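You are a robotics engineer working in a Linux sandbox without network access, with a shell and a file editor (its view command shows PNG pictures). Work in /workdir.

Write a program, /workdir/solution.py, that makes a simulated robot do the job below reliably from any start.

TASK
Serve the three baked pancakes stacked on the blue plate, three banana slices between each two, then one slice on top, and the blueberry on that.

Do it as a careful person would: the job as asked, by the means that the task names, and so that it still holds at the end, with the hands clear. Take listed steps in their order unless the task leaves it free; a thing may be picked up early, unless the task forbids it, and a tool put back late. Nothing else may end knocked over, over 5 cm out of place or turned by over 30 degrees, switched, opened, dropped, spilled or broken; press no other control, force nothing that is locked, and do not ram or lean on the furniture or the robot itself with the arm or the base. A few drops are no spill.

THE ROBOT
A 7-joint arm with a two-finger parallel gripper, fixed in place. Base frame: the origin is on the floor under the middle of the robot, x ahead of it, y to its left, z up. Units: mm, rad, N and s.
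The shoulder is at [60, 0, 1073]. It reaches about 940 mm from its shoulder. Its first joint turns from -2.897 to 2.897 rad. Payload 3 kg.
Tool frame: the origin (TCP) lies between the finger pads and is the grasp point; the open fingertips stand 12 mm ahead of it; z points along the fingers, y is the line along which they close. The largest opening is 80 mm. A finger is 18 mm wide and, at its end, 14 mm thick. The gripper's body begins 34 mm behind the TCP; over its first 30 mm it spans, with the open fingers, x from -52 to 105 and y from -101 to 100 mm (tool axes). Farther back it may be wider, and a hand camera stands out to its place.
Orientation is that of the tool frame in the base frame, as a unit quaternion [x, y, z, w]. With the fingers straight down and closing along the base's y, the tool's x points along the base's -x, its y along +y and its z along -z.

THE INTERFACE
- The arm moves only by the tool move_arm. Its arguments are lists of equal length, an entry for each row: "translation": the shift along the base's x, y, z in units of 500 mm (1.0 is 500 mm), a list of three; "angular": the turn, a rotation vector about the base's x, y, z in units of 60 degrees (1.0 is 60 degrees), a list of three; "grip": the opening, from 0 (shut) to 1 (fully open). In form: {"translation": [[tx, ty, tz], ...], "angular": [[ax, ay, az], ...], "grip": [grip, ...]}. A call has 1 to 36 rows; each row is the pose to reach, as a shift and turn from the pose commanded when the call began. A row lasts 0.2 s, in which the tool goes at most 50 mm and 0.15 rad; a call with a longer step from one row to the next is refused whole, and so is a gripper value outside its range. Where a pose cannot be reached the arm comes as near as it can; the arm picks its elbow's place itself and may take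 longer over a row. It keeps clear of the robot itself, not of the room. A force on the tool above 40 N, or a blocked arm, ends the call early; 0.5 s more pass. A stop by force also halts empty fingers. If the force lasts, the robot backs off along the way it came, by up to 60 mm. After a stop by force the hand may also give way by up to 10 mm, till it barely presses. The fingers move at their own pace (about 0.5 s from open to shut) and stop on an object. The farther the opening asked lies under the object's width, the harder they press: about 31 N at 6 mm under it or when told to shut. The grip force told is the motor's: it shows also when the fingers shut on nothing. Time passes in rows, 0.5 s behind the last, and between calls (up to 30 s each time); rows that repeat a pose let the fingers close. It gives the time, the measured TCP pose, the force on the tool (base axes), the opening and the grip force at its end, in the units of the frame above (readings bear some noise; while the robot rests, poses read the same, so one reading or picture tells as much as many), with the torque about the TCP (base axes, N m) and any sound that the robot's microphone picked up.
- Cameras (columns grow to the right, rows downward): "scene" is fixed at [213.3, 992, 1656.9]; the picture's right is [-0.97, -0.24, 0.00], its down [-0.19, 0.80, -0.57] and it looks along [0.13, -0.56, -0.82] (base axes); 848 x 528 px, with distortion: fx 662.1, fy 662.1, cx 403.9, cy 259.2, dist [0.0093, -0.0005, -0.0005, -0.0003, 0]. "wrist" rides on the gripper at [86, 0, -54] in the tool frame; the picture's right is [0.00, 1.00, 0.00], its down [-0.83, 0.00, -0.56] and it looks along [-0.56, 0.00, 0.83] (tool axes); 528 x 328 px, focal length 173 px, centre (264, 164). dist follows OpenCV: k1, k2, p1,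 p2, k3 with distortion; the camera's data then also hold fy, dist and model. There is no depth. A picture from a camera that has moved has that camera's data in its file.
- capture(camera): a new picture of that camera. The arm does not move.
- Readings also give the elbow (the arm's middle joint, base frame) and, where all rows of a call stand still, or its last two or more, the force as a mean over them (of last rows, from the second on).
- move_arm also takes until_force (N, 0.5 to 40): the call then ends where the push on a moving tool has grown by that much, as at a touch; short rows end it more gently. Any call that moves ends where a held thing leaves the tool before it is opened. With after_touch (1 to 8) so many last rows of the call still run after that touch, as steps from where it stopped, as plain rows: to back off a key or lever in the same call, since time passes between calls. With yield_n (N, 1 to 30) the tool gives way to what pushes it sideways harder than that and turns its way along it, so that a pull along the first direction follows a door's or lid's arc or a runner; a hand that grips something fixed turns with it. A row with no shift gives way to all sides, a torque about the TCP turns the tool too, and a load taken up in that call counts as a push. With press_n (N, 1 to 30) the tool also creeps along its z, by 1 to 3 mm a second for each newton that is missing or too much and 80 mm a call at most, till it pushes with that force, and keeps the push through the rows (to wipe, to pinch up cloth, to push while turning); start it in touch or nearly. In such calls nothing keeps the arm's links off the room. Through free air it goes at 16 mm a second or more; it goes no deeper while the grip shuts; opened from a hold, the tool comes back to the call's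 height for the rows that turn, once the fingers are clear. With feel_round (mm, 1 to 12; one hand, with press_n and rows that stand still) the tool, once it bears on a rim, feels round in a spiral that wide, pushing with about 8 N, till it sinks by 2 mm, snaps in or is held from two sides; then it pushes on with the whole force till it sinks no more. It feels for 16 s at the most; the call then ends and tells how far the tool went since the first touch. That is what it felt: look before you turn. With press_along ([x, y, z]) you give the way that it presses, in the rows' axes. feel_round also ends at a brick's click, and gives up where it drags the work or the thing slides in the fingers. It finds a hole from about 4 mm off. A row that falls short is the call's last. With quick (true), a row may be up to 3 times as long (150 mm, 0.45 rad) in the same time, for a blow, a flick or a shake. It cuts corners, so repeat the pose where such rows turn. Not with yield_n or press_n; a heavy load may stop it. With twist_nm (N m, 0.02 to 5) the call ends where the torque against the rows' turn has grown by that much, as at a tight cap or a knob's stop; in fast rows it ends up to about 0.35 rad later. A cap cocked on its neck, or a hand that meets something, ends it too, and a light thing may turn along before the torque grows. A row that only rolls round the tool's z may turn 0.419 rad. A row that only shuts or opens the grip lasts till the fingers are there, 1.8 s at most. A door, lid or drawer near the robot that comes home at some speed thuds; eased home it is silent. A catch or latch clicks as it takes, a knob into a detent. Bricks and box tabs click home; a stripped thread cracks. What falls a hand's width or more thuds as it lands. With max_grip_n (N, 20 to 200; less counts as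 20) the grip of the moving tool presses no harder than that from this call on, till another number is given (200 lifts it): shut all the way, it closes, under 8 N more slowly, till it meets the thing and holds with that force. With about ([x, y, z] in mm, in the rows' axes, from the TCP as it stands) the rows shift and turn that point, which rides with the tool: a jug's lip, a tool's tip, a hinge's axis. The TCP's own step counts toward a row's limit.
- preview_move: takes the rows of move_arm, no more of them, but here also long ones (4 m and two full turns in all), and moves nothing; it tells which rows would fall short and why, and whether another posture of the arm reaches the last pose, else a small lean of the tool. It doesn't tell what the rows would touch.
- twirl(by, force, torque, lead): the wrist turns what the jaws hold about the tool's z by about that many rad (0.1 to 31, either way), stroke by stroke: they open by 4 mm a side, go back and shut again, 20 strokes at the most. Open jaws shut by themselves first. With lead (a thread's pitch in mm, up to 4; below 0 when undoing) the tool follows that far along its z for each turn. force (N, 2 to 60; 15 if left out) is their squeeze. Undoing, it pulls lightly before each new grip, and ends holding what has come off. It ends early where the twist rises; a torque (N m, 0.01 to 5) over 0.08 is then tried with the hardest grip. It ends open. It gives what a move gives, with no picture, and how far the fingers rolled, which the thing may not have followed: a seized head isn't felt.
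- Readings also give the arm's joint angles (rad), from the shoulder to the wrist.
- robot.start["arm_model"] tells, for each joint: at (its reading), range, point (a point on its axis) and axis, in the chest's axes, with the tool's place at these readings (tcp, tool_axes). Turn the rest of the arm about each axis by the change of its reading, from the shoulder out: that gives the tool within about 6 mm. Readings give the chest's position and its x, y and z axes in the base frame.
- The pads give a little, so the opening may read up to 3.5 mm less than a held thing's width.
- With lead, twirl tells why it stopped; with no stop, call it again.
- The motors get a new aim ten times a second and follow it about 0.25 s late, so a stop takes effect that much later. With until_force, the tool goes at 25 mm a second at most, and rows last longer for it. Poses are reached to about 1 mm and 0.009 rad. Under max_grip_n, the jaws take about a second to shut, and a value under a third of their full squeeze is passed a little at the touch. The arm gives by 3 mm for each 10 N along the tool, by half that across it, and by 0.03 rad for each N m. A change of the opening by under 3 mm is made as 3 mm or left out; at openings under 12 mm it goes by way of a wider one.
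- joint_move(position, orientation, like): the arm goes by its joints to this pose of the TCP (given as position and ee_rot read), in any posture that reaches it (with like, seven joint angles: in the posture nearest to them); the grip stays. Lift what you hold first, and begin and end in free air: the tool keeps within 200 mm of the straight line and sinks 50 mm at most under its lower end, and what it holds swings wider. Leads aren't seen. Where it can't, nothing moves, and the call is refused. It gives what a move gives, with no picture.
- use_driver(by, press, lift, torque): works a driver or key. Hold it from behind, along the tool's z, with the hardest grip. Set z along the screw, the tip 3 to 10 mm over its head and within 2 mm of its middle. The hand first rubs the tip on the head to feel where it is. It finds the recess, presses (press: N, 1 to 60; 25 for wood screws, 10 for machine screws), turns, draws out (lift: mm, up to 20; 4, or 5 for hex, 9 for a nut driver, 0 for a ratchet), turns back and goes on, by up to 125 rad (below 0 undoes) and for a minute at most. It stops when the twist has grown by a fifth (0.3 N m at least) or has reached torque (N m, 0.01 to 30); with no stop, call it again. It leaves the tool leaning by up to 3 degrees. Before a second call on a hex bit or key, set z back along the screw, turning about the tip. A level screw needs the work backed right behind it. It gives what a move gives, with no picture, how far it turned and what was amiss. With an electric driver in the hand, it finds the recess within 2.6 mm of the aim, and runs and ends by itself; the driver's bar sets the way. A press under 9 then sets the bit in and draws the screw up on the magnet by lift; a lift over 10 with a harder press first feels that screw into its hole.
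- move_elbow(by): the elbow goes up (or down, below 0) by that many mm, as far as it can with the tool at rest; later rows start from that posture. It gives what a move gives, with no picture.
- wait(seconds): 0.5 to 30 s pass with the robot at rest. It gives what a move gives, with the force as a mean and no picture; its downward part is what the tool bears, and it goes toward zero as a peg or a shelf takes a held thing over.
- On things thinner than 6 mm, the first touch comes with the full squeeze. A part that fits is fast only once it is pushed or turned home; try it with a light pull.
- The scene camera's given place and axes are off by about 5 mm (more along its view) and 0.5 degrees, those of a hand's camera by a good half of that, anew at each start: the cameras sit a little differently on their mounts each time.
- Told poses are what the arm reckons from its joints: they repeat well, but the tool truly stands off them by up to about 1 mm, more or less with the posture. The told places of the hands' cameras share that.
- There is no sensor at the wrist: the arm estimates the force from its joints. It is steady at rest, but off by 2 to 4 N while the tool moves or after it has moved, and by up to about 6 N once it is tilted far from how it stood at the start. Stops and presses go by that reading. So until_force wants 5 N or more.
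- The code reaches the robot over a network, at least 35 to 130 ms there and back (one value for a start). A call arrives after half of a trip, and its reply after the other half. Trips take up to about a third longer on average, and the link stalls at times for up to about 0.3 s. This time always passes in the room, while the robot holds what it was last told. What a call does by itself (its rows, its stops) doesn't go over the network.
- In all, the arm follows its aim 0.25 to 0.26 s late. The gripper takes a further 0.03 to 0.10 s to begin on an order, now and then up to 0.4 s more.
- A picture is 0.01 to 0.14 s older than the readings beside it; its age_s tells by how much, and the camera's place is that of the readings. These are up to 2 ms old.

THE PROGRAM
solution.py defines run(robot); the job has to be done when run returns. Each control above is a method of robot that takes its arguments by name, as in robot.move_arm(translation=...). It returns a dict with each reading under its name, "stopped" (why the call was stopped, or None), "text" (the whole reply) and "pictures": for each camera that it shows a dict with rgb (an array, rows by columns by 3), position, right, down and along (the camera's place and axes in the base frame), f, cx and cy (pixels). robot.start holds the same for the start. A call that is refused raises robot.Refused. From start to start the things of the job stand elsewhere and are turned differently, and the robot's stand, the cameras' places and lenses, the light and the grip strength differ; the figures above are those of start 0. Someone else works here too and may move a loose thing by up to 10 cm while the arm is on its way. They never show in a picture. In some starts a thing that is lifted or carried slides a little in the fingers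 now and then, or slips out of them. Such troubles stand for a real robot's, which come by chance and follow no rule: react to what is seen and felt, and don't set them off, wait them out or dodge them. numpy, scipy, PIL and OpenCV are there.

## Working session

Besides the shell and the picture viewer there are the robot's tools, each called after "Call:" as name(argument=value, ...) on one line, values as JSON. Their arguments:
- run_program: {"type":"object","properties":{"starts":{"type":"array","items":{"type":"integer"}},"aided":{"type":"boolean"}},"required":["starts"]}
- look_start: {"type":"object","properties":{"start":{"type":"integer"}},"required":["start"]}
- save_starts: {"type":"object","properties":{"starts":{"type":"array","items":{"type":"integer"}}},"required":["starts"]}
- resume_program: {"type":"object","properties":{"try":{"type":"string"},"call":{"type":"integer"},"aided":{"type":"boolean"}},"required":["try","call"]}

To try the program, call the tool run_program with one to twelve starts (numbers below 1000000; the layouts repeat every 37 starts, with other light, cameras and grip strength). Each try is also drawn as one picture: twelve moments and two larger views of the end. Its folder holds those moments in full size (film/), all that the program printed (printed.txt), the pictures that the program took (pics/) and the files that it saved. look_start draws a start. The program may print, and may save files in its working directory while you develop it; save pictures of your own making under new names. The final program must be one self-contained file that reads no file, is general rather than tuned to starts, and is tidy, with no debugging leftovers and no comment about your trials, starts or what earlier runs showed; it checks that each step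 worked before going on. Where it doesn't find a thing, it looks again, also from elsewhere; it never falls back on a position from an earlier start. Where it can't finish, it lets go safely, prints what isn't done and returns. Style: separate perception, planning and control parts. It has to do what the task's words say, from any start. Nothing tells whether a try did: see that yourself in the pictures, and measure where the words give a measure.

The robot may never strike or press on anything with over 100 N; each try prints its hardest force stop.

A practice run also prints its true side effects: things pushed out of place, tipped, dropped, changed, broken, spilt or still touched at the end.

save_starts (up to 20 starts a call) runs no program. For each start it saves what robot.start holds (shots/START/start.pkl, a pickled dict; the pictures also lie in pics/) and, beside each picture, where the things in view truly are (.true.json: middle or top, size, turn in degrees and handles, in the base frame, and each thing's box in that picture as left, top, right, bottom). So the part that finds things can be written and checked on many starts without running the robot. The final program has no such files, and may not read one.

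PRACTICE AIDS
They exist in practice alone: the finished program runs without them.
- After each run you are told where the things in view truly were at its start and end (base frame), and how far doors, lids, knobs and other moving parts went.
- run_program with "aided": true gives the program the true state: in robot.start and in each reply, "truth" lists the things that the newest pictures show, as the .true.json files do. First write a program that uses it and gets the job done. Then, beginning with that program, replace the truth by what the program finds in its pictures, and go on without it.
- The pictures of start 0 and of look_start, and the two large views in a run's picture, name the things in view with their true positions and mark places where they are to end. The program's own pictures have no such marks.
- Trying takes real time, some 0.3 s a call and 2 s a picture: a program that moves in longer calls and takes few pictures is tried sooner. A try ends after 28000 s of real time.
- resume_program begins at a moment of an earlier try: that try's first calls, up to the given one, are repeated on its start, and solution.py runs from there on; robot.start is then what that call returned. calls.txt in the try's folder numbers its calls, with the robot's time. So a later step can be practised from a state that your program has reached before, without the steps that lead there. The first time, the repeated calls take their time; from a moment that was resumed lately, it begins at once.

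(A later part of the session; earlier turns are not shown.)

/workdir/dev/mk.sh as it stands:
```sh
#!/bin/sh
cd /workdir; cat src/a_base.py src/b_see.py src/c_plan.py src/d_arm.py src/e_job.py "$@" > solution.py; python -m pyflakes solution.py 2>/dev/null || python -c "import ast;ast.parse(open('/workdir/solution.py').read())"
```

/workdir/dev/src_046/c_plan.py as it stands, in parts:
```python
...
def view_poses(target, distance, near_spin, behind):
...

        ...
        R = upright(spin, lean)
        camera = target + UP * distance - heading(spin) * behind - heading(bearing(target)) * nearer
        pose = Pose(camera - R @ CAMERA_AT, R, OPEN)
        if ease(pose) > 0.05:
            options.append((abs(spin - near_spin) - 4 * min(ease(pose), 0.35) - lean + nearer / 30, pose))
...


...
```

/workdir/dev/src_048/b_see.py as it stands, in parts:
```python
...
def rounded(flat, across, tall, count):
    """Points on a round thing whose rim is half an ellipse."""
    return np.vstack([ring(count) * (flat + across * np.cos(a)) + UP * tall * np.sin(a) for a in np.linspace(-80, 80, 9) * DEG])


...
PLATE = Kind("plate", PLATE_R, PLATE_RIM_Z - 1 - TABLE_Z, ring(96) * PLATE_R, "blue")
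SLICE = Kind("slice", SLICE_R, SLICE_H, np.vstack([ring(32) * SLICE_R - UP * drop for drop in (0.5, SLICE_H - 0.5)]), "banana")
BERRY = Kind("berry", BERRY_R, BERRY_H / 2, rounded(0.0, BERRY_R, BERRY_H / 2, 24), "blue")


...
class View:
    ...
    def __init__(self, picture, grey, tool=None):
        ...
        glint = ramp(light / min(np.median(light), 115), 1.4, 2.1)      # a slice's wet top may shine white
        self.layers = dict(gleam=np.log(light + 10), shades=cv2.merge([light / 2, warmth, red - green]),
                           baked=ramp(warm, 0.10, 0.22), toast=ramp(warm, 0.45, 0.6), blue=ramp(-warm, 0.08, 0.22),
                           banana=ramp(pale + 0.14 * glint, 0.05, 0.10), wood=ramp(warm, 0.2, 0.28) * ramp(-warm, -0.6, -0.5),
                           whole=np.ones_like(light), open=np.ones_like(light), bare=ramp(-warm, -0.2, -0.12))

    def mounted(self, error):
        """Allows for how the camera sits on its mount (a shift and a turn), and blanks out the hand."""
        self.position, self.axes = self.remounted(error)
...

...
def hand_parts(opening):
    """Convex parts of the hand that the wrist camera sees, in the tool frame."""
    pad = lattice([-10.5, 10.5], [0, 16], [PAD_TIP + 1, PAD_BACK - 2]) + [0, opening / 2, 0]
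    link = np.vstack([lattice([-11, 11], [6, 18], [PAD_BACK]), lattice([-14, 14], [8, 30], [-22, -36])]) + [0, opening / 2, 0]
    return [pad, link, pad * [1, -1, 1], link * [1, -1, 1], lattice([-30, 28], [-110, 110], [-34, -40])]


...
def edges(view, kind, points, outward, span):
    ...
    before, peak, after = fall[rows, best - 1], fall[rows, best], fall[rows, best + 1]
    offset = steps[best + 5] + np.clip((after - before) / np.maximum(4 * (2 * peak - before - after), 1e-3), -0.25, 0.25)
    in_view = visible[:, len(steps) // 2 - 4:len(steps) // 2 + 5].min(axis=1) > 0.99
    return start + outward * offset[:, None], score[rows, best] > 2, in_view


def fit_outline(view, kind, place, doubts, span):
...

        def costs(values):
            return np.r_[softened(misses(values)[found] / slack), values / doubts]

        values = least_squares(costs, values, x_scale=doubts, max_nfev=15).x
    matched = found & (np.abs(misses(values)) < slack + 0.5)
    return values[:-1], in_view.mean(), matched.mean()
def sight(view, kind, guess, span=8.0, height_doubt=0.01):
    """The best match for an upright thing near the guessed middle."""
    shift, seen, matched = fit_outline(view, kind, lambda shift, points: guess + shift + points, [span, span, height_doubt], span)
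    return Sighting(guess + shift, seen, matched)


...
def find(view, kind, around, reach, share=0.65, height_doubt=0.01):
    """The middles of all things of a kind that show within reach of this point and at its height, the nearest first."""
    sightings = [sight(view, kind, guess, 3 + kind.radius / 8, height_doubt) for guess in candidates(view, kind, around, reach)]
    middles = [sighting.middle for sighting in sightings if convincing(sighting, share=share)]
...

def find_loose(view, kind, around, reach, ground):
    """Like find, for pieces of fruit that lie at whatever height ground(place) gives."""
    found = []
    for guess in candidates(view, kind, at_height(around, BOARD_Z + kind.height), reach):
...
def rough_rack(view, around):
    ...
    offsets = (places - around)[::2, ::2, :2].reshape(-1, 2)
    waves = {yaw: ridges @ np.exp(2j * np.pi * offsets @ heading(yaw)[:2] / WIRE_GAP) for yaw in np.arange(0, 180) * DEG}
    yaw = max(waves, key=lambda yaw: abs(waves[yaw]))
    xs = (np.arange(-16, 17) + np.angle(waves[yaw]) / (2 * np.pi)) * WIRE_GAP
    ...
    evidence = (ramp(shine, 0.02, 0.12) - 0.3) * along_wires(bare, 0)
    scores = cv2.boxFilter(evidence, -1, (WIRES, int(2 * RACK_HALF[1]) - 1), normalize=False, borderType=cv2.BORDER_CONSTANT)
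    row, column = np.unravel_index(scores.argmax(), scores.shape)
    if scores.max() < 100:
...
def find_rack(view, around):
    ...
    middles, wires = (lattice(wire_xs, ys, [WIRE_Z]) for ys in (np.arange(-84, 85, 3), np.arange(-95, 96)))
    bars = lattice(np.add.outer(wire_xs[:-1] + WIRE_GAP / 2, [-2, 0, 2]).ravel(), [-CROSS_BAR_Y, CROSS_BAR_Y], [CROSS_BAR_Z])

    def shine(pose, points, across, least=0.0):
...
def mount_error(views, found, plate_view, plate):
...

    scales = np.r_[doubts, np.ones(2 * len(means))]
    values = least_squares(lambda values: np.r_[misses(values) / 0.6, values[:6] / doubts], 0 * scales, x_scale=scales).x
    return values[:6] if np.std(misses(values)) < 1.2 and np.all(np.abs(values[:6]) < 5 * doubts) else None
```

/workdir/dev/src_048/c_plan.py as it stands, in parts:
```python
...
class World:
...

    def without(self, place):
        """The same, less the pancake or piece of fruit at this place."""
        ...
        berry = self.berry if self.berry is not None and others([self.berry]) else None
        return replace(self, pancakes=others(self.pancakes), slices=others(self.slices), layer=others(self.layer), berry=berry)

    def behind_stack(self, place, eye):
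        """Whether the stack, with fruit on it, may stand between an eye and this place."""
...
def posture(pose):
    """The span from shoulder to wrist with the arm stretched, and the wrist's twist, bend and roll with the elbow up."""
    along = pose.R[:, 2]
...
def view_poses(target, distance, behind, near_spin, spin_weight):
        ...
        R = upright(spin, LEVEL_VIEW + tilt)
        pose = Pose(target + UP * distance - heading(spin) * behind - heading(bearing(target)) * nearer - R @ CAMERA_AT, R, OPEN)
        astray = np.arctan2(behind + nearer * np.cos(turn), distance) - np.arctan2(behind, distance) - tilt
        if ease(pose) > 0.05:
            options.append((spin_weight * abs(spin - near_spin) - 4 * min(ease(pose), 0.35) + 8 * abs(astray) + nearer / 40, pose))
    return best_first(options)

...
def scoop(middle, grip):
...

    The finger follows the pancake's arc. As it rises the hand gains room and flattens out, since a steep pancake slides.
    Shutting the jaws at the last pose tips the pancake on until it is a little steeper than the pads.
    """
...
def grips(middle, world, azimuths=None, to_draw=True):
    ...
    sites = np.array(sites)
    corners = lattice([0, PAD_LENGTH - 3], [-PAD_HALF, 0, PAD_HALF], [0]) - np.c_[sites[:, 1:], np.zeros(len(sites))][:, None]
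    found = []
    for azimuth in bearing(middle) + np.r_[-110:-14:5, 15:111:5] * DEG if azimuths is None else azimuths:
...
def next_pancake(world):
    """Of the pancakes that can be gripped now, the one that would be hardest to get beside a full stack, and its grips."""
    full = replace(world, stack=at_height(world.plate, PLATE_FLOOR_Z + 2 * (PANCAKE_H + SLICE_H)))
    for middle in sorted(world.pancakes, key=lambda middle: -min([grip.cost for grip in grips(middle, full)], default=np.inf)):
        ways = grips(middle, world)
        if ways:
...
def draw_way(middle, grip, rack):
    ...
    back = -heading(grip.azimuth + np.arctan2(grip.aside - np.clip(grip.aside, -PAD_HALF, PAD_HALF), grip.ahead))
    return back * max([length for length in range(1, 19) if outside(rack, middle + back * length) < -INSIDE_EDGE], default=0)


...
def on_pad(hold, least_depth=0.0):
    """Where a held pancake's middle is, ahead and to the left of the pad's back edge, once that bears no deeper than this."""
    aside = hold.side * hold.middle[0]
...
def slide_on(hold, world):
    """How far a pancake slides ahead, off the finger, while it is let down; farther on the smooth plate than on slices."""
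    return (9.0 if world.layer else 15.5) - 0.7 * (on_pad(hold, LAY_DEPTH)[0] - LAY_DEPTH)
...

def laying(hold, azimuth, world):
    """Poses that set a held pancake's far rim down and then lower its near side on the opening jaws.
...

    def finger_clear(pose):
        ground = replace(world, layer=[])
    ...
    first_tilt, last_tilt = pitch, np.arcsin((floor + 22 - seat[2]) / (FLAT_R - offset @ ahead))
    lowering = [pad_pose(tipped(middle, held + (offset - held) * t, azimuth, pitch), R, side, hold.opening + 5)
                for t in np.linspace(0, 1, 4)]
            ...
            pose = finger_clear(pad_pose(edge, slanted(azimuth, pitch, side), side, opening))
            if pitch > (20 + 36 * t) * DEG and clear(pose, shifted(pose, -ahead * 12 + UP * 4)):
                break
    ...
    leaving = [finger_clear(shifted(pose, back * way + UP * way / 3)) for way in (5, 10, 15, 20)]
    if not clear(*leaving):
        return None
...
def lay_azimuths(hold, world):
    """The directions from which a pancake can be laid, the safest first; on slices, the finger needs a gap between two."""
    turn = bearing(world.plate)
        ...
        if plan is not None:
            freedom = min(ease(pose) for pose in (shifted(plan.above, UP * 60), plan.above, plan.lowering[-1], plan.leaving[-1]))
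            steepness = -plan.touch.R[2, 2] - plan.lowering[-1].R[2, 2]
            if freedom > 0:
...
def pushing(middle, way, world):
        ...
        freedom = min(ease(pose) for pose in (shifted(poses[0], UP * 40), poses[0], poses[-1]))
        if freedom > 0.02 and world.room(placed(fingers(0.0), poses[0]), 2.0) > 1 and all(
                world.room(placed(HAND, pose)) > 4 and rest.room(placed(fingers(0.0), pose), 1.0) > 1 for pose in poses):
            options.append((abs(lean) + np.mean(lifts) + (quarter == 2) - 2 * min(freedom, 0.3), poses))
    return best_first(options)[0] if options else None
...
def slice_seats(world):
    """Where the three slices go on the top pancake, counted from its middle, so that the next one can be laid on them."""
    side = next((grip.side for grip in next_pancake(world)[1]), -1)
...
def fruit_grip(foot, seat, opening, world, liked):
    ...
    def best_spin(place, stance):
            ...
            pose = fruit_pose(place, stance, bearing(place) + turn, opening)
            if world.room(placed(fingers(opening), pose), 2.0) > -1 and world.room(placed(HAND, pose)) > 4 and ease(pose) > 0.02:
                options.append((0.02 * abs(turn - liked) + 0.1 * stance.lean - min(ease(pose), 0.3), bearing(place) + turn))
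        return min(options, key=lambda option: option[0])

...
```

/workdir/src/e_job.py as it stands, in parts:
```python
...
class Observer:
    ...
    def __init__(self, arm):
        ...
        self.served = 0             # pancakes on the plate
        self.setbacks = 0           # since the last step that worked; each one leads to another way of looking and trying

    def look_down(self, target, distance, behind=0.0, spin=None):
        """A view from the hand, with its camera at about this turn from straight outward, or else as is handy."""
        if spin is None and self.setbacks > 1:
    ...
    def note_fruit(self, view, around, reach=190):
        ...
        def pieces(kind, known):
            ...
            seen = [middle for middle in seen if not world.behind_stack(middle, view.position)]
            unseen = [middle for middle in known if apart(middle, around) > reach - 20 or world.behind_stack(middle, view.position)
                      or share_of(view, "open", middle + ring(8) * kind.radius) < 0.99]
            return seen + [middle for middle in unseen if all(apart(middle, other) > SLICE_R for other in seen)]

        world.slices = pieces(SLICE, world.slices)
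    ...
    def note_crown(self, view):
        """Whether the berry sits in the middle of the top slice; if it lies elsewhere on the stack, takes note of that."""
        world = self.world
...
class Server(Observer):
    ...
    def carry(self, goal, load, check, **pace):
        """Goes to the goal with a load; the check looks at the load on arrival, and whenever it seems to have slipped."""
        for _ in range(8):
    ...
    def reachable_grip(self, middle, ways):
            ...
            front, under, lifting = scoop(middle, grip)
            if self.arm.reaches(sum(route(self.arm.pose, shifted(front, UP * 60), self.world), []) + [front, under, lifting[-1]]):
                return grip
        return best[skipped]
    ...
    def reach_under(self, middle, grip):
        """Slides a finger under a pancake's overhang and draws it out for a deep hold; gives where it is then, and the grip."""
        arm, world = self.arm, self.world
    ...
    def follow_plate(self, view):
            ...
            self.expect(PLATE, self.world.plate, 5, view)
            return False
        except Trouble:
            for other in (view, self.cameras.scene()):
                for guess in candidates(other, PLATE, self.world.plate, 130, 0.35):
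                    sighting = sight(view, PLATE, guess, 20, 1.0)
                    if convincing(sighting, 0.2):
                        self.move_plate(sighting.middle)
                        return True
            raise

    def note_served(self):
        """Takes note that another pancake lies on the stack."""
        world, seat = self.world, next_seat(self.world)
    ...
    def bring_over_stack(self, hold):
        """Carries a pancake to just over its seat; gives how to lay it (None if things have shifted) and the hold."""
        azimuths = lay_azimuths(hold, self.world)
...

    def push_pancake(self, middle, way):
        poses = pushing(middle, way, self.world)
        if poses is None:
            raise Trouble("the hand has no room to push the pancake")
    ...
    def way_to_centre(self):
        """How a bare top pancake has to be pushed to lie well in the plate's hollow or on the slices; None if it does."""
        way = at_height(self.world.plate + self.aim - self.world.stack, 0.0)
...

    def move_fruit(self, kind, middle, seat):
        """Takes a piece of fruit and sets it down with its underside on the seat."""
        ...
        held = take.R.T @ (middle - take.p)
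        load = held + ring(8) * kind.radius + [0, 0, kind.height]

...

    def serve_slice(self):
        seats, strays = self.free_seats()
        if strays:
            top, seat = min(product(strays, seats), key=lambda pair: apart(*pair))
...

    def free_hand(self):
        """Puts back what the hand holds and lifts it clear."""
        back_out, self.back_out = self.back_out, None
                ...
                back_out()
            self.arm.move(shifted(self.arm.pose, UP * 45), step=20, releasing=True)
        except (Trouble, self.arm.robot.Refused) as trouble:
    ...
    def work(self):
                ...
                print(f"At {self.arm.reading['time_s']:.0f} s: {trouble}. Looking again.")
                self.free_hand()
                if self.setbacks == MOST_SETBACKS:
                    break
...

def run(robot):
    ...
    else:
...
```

```bash
cd /workdir && cat > /tmp/tidy2.py <<'E'
import sys; sys.path.insert(0,'dev')
from ed import Ed
with Ed('e_job.py') as e:
    e.sub('''    def push_pancake(self, middle, way):
''','''    def push_pancake(self, middle, way):
        """Pushes a pancake along by its rim, with the jaws shut."""
''')
    e.cut('    def move_fruit(self, kind, middle, seat):','        load = held + ring(8)','''    def grip_fruit(self, kind, middle, stance, spin):
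        """Comes down round a piece of fruit and closes on it; gives the pose and the piece's middle in the tool frame."""
        arm = self.arm
        wide, shut = FRUIT_OPENINGS[kind.name]
        self.go(shifted(fruit_pose(middle - UP * kind.height, stance, spin, wide), UP * 60))
        middle = self.expect(kind, middle, 6)
        take = fruit_pose(middle - UP * kind.height, stance, spin, wide)
        for height, pace in ((22, 25), (0, 10)):
            arm.move(shifted(take, UP * height), step=pace)
            self.expect(kind, middle, 3.5)
        arm.close_to(shut)
        return take, take.R.T @ (middle - take.p)

    def move_fruit(self, kind, middle, seat):
        """Takes a piece of fruit and sets it down with its underside on the seat."""
        arm, rest, wide = self.arm, self.world.without(middle), FRUIT_OPENINGS[kind.name][0]
        self.lost_at = middle
        grip = fruit_grip(middle - UP * kind.height, seat, wide, rest, (-25 - self.setbacks % 3 * 75) * DEG)
        if grip is None:
            raise Trouble(f"the hand has no room at the {kind.name}")
        stance, take_spin, put_spin = grip
        take, held = self.grip_fruit(kind, middle, stance, take_spin)
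''')
    e.sub('''    def serve_slice(self):
''','''    def serve_slice(self):
        """Fills a free seat: with a slice that lies astray on the stack, or else with a loose one."""
''')
    e.sub('''    def free_hand(self):
        """Puts back what the hand holds and lifts it clear."""''','''    def free_hand(self, way):
        """Puts back what the hand holds and takes the hand this way, clear of things."""''')
    e.sub('shifted(self.arm.pose, UP * 45), step=20','shifted(self.arm.pose, way), step=20')
    e.sub('                self.free_hand()\n','                self.free_hand(UP * 45)\n')
    e.cut('def run(robot):',None,'''def run(robot):
    server = Server(robot)
    done = server.work()
    server.withdraw()
    if done:
        print("Done: three pancakes, three slices between each two, and a slice and the berry on top.")
    else:
        print(f"Not done. Still to go on the stack: {server.left_to_do()}.")
''')
    e.sub('''        return False


def run''','''        return False

    def withdraw(self):
        """Takes the hand up and toward the robot, well away from the stack."""
        self.free_hand(80 * (UP - heading(bearing(self.arm.pose.p))))

    def left_to_do(self):
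        slices = len(SLICE_TURNS) * (PANCAKES - max(self.served, 1)) + 1 - len(self.world.layer)
        return f"{PANCAKES - self.served} pancake(s), {max(slices, 0)} banana slice(s) and the blueberry"


def run''')
    e.sub('"""A view from the hand, with its camera at about this turn from straight outward, or else as is handy."""','"""A view from the hand, with its camera at about this turn from straight outward, or as is handy."""')
    e.sub('''# since the last step that worked; each one leads to another way of looking and trying''','''# since the last step that worked; each leads to another way of trying''')
    e.sub('''            unseen = [middle for middle in known if apart(middle, around) > reach - 20 or world.behind_stack(middle, view.position)
                      or share_of(view, "open", middle + ring(8) * kind.radius) < 0.99]
''','''            unseen = [middle for middle in known
                      if apart(middle, around) > reach - 20 or world.behind_stack(middle, view.position)
                      or share_of(view, "open", middle + ring(8) * kind.radius) < 0.99]
''')
    e.sub('"""Whether the berry sits in the middle of the top slice; if it lies elsewhere on the stack, takes note of that."""','"""Whether the berry sits in the middle of the top slice; notes if it lies elsewhere on the stack."""')
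    e.sub('''"""Goes to the goal with a load; the check looks at the load on arrival, and whenever it seems to have slipped."""''','''"""Goes to the goal with a load; the check looks at it on arrival, and whenever it seems to have slipped."""''')
    e.sub('''            if self.arm.reaches(sum(route(self.arm.pose, shifted(front, UP * 60), self.world), []) + [front, under, lifting[-1]]):
''','''            legs = route(self.arm.pose, shifted(front, UP * 60), self.world)
            if self.arm.reaches(sum(legs, []) + [front, under, lifting[-1]]):
''')
    e.sub('"""Slides a finger under a pancake\'s overhang and draws it out for a deep hold; gives where it is then, and the grip."""','"""Slides a finger under a pancake\'s overhang and draws it out for a deep hold; gives its place and the grip."""')
    e.sub('"""How a bare top pancake has to be pushed to lie well in the plate\'s hollow or on the slices; None if it does."""','"""How a bare top pancake has to be pushed to lie well on the plate or the slices; None if it does."""')
    e.sub('"""Comes down round a piece of fruit and closes on it; gives the pose and the piece\'s middle in the tool frame."""','"""Comes down round a piece of fruit and closes on it; gives the pose, and the piece in the tool frame."""')
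    e.sub('"""Carries a pancake to just over its seat; gives how to lay it (None if things have shifted) and the hold."""','"""Carries a pancake to just over its seat; gives how to lay it (None if things shifted) and the hold."""')
with Ed('c_plan.py') as e:
    e.cut('def laying(hold, azimuth, world):','    def finger_clear(pose):','''def touching(hold, azimuth, middle, world):
    """The least pitch at which a held pancake's far rim can touch down so that it comes to lie here, and the pose."""
    for pitch in np.arange(33, 60) * DEG:
        R = slanted(azimuth, pitch, hold.side)
        normal = R @ hold.normal
        lowest = hold.middle + FLAT_R * R.T @ unit(normal * normal[2] - UP)
        place = tipped(middle, UP * RIM_R, azimuth_of(normal), np.arccos(normal[2])) - R @ hold.middle
        touch = Pose(at_height(place, middle[2] - (R @ lowest)[2] - 1.5), R, hold.opening)
        if world.hand_clear(touch):
            return pitch, touch
    return None, None


def laying(hold, azimuth, world):
    """Poses that set a held pancake's far rim down and then lower its near side on the opening jaws.

    While the pancake is still steep, the finger draws back to near its rim; later it would drag the pancake along.
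    """
    side, ahead, seat = hold.side, heading(azimuth), next_seat(world)
    floor = PLATE_FLOOR_Z if world.stack is None else world.stack[2]
    middle = seat + UP * RIM_R - heading(azimuth + 1.3 * tipping_skew(hold) - side * 6 * DEG) * slide_on(hold, world)
    held, offset = (-rotation(UP * azimuth) @ on_pad(hold, depth) for depth in (0.0, LAY_DEPTH))
    pitch, touch = touching(hold, azimuth, middle, world)
    if touch is None:
        return None

''')
    e.sub('(offset - held) * t, azimuth, pitch), R, side, hold.opening + 5)','(offset - held) * t, azimuth, pitch), touch.R, side, hold.opening + 5)')
    e.sub('and clear(pose, shifted(pose, -ahead * 12 + UP * 4))','and world.hand_clear(pose, shifted(pose, -ahead * 12 + UP * 4))')
    e.sub('if not clear(*leaving):','if not world.hand_clear(*leaving):')
    e.sub('''    def without(self, place):''','''    def hand_clear(self, *poses):
        """Whether the hand's body has room at all these poses."""
        return self.room(np.vstack([placed(HAND, pose) for pose in poses])) > 4

    def without(self, place):''')
    e.sub('''        if freedom > 0.02 and world.room(placed(fingers(0.0), poses[0]), 2.0) > 1 and all(
                world.room(placed(HAND, pose)) > 4 and rest.room(placed(fingers(0.0), pose), 1.0) > 1 for pose in poses):
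''','''        if (freedom > 0.02 and world.hand_clear(*poses) and world.room(placed(fingers(0.0), poses[0]), 2.0) > 1
                and all(rest.room(placed(fingers(0.0), pose), 1.0) > 1 for pose in poses)):
''')
    e.sub('''            if world.room(placed(fingers(opening), pose), 2.0) > -1 and world.room(placed(HAND, pose)) > 4 and ease(pose) > 0.02:
                options.append((0.02 * abs(turn - liked) + 0.1 * stance.lean - min(ease(pose), 0.3), bearing(place) + turn))
''','''            if world.room(placed(fingers(opening), pose), 2.0) > -1 and world.hand_clear(pose) and ease(pose) > 0.02:
                cost = 0.02 * abs(turn - liked) + 0.1 * stance.lean - min(ease(pose), 0.3)
                options.append((cost, bearing(place) + turn))
''')
    e.sub('''        return replace(self, pancakes=others(self.pancakes), slices=others(self.slices), layer=others(self.layer), berry=berry)
''','''        return replace(self, pancakes=others(self.pancakes), slices=others(self.slices), layer=others(self.layer),
                       berry=berry)
''')
    e.sub('"""The span from shoulder to wrist with the arm stretched, and the wrist\'s twist, bend and roll with the elbow up."""','"""The span from shoulder to wrist with the arm stretched, and the wrist\'s twist, bend and roll, elbow up."""')
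    e.sub('''        pose = Pose(target + UP * distance - heading(spin) * behind - heading(bearing(target)) * nearer - R @ CAMERA_AT, R, OPEN)
''','''        camera = target + UP * distance - heading(spin) * behind - heading(bearing(target)) * nearer
        pose = Pose(camera - R @ CAMERA_AT, R, OPEN)
''')
    e.sub('''            options.append((spin_weight * abs(spin - near_spin) - 4 * min(ease(pose), 0.35) + 8 * abs(astray) + nearer / 40, pose))
''','''            cost = spin_weight * abs(spin - near_spin) - 4 * min(ease(pose), 0.35) + 8 * abs(astray) + nearer / 40
            options.append((cost, pose))
''')
    e.sub('''    The finger follows the pancake's arc. As it rises the hand gains room and flattens out, since a steep pancake slides.
''','''    The finger follows the pancake's arc. As it rises, the hand gains room and flattens out: a steep pancake slides.
''')
    e.sub('''    corners = lattice([0, PAD_LENGTH - 3], [-PAD_HALF, 0, PAD_HALF], [0]) - np.c_[sites[:, 1:], np.zeros(len(sites))][:, None]
''','''    pad = lattice([0, PAD_LENGTH - 3], [-PAD_HALF, 0, PAD_HALF], [0])
    corners = pad - np.c_[sites[:, 1:], np.zeros(len(sites))][:, None]
''')
    e.sub('''    """Of the pancakes that can be gripped now, the one that would be hardest to get beside a full stack, and its grips."""
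''','''    """Of the pancakes that can be gripped now, the hardest to get beside a full stack, and its grips."""
''')
    e.sub('''    for middle in sorted(world.pancakes, key=lambda middle: -min([grip.cost for grip in grips(middle, full)], default=np.inf)):
''','''    costs = [min([grip.cost for grip in grips(middle, full)], default=np.inf) for middle in world.pancakes]
    for middle in best_first((-cost, middle) for cost, middle in zip(costs, world.pancakes)):
''')
    e.sub('''    return back * max([length for length in range(1, 19) if outside(rack, middle + back * length) < -INSIDE_EDGE], default=0)
''','''    lengths = [length for length in range(1, 19) if outside(rack, middle + back * length) < -INSIDE_EDGE]
    return back * max(lengths, default=0)
''')
    e.sub('"""Where a held pancake\'s middle is, ahead and to the left of the pad\'s back edge, once that bears no deeper than this."""','"""A held pancake\'s middle, ahead and to the left of the pad\'s back edge, once that bears no deeper than this."""')
    e.sub('"""How far a pancake slides ahead, off the finger, while it is let down; farther on the smooth plate than on slices."""','"""How far a pancake slides ahead, off the finger, as it is let down; farther on the plate than on slices."""')
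    e.sub('"""The directions from which a pancake can be laid, the safest first; on slices, the finger needs a gap between two."""','"""The directions from which a pancake can be laid, the safest first; on slices, the finger needs a gap."""')
    e.sub('''            freedom = min(ease(pose) for pose in (shifted(plan.above, UP * 60), plan.above, plan.lowering[-1], plan.leaving[-1]))
''','''            freedom = min(map(ease, (shifted(plan.above, UP * 60), plan.above, plan.lowering[-1], plan.leaving[-1])))
''')
    e.sub('"""Where the three slices go on the top pancake, counted from its middle, so that the next one can be laid on them."""','"""Where the three slices go on the top pancake, from its middle, so that the next one can be laid on them."""')
with Ed('b_see.py') as e:
    e.sub('''    return np.vstack([ring(count) * (flat + across * np.cos(a)) + UP * tall * np.sin(a) for a in np.linspace(-80, 80, 9) * DEG])
''','''    angles = np.linspace(-80, 80, 9) * DEG
    return np.vstack([ring(count) * (flat + across * np.cos(a)) + UP * tall * np.sin(a) for a in angles])
''')
    e.sub('''SLICE = Kind("slice", SLICE_R, SLICE_H, np.vstack([ring(32) * SLICE_R - UP * drop for drop in (0.5, SLICE_H - 0.5)]), "banana")
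''','''SLICE = Kind("slice", SLICE_R, SLICE_H, np.vstack([ring(32) * SLICE_R - UP * drop for drop in (0.5, SLICE_H - 0.5)]),
             "banana")
''')
    e.cut('        self.layers = dict(gleam','    def mounted','''        self.layers = dict(
            gleam=np.log(light + 10), shades=cv2.merge([light / 2, warmth, red - green]),
            baked=ramp(warm, 0.10, 0.22), toast=ramp(warm, 0.45, 0.6), blue=ramp(-warm, 0.08, 0.22),
            banana=ramp(pale + 0.14 * glint, 0.05, 0.10), wood=ramp(warm, 0.2, 0.28) * ramp(-warm, -0.6, -0.5),
            whole=np.ones_like(light), open=np.ones_like(light), bare=ramp(-warm, -0.2, -0.12))

''')
    e.cut('    pad = lattice([-10.5, 10.5]','    return [pad, link','''    aside = np.array([0, opening / 2, 0])
    pad = lattice([-10.5, 10.5], [0, 16], [PAD_TIP + 1, PAD_BACK - 2]) + aside
    link = np.vstack([lattice([-11, 11], [6, 18], [PAD_BACK]), lattice([-14, 14], [8, 30], [-22, -36])]) + aside
''')
    e.sub('''    offset = steps[best + 5] + np.clip((after - before) / np.maximum(4 * (2 * peak - before - after), 1e-3), -0.25, 0.25)
''','''    nudge = (after - before) / np.maximum(4 * (2 * peak - before - after), 1e-3)
    offset = steps[best + 5] + np.clip(nudge, -0.25, 0.25)
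''')
    e.sub('''    shift, seen, matched = fit_outline(view, kind, lambda shift, points: guess + shift + points, [span, span, height_doubt], span)
''','''    doubts = [span, span, height_doubt]
    shift, seen, matched = fit_outline(view, kind, lambda shift, points: guess + shift + points, doubts, span)
''')
    e.cut('    sightings = [sight(view, kind, guess, 3 +','\n\ndef find_loose','''    guesses = candidates(view, kind, around, reach)
    sightings = [sight(view, kind, guess, 3 + kind.radius / 8, height_doubt) for guess in guesses]
    middles = [s.middle for s in sightings if convincing(s, share=share) and apart(s.middle, around) < reach]
    return sorted(middles, key=lambda middle: apart(middle, around))
''')
    e.sub('''    waves = {yaw: ridges @ np.exp(2j * np.pi * offsets @ heading(yaw)[:2] / WIRE_GAP) for yaw in np.arange(0, 180) * DEG}
''','''    waves = {yaw: ridges @ np.exp(2j * np.pi * offsets @ heading(yaw)[:2] / WIRE_GAP) for yaw in np.arange(180) * DEG}
''')
    e.sub('''    scores = cv2.boxFilter(evidence, -1, (WIRES, int(2 * RACK_HALF[1]) - 1), normalize=False, borderType=cv2.BORDER_CONSTANT)
''','''    size = (WIRES, int(2 * RACK_HALF[1]) - 1)
    scores = cv2.boxFilter(evidence, -1, size, normalize=False, borderType=cv2.BORDER_CONSTANT)
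''')
    e.sub('''    bars = lattice(np.add.outer(wire_xs[:-1] + WIRE_GAP / 2, [-2, 0, 2]).ravel(), [-CROSS_BAR_Y, CROSS_BAR_Y], [CROSS_BAR_Z])
''','''    gap_xs = np.add.outer(wire_xs[:-1] + WIRE_GAP / 2, [-2, 0, 2]).ravel()
    bars = lattice(gap_xs, [-CROSS_BAR_Y, CROSS_BAR_Y], [CROSS_BAR_Z])
''')
    e.sub('''    values = least_squares(lambda values: np.r_[misses(values) / 0.6, values[:6] / doubts], 0 * scales, x_scale=scales).x
''','''    values = least_squares(costs, np.zeros(len(scales)), x_scale=scales).x
''')
    e.sub('''    scales = np.r_[doubts, np.ones(2 * len(means))]
''','''    def costs(values):
        return np.r_[misses(values) / 0.6, values[:6] / doubts]

    scales = np.r_[doubts, np.ones(2 * len(means))]
''')
E
python /tmp/tidy2.py && sh dev/mk.sh && awk 'length>120{print FILENAME":"FNR": "$0}' src/*.py; diff <(cat dev/src_048/[a-e]_*.py) solution.py | grep -c '^[<>]'; cat dev/lay.py | head -30
```

```text
224
from lib3 import *
def layout(s):
    T=json.load(open(f'/workdir/shots/{s}/pics/000_scene.true.json'))['things']; g=lambda n:[t for t in T if t['name']==n]
    P=[np.array(t['centre']) for t in g('baked pancake')]
    if len(P)<3: return None
    a=azimuth_of(P[1]-P[0]); rack=Rect((np.mean(P,0)-rotation(UP*a)@[62/3,-98/3,0])[:2],a,RACK_HALF)
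    S=[np.array(t['centre']) for t in g('banana slice')]
    if len(S)<7 or not g('blueberry') or not g('blue plate'): return None
    b=dict(centre=S[4],yaw=azimuth_of(S[5]-S[3])/DEG)
    return World(plate=at_height(g('blue plate')[0]['centre'],779),rack=rack,board=Rect(np.array(b['centre'][:2]),b['yaw']*DEG,np.array([101,111.])),pancakes=P,
        slices=[at_height(t['centre'],787) for t in g('banana slice')],berry=np.array(g('blueberry')[0]['centre']))
if __name__=='__main__':
    for s in range(27):
        w=layout(s)
        if w is None: print(s,'hidden'); continue
        f=lambda p:'%3.0f@%3.0f'%(apart(p,SHOULDER),bearing(p)/DEG)
        G=grips(w.pancakes[2],w)
        print('%2d rack'%s,f(w.rack.xy),'yaw%4.0f'%((w.rack.yaw-bearing(w.rack.xy))/DEG),'plate',f(w.plate),'gap%4.0f'%(outside(w.rack,w.plate)-110),'board',f(w.board.xy),'far',f(w.pancakes[2]),
          len(G),G and 'D%.0f p%.0f a%.0f/%.0f c%.1f'%(wrap(G[0].azimuth-bearing(w.pancakes[2]))/DEG,G[0].pitch/DEG,G[0].ahead,G[0].aside,G[0].cost))
```

```bash
cd /workdir && cat > dev/t23.py <<'E'
import sys,numpy as np
sys.path.insert(0,'dev')
from lay import layout
def load(src):
    import types; m=types.ModuleType('m%d'%len(src)); sys.modules[m.__name__]=m; exec(src,m.__dict__); return m
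import glob
old=load(''.join(open(f).read() for f in sorted(glob.glob('dev/src_048/[a-e]_*.py')))); new=load(open('solution.py').read())
def flat(x):
    if x is None: return [np.nan]
    if isinstance(x,(list,tuple)): return sum([flat(y) for y in x],[])
    return list(np.ravel(x).astype(float))
n=0
for s in (0,1,3,5,9,14,20):
    w0=layout(s)
    if w0 is None: continue
    out=[]
    for m in (old,new):
        w=m.World(**vars(w0)); mid,G=m.next_pancake(w); h=m.expected_hold(G[0]); az=m.lay_azimuths(h,w)
        out.append(flat([mid,G,az,m.laying(h,az[0],w),m.fruit_grip(w.slices[0]-m.UP*15,w.plate,42,w.without(w.slices[0]),-0.4),m.pushing(mid,np.array([20.,0,0]),w),m.view_poses(w.plate,165,0,3,1),m.draw_way(mid,G[0],w.rack)]))
    print(s,len(out[0]),np.allclose(out[0],out[1],equal_nan=True))
E
python dev/t23.py; sh dev/mk.sh dev/spy.py; python -c "print([s for s in range(18500+12,18500+24)])"
```

```text
0 2198 True
1 1389 True
3 2517 True
5 2311 True
9 1609 True
14 2225 True
20 2272 True
[18512, 18513, 18514, 18515, 18516, 18517, 18518, 18519, 18520, 18521, 18522, 18523]
```

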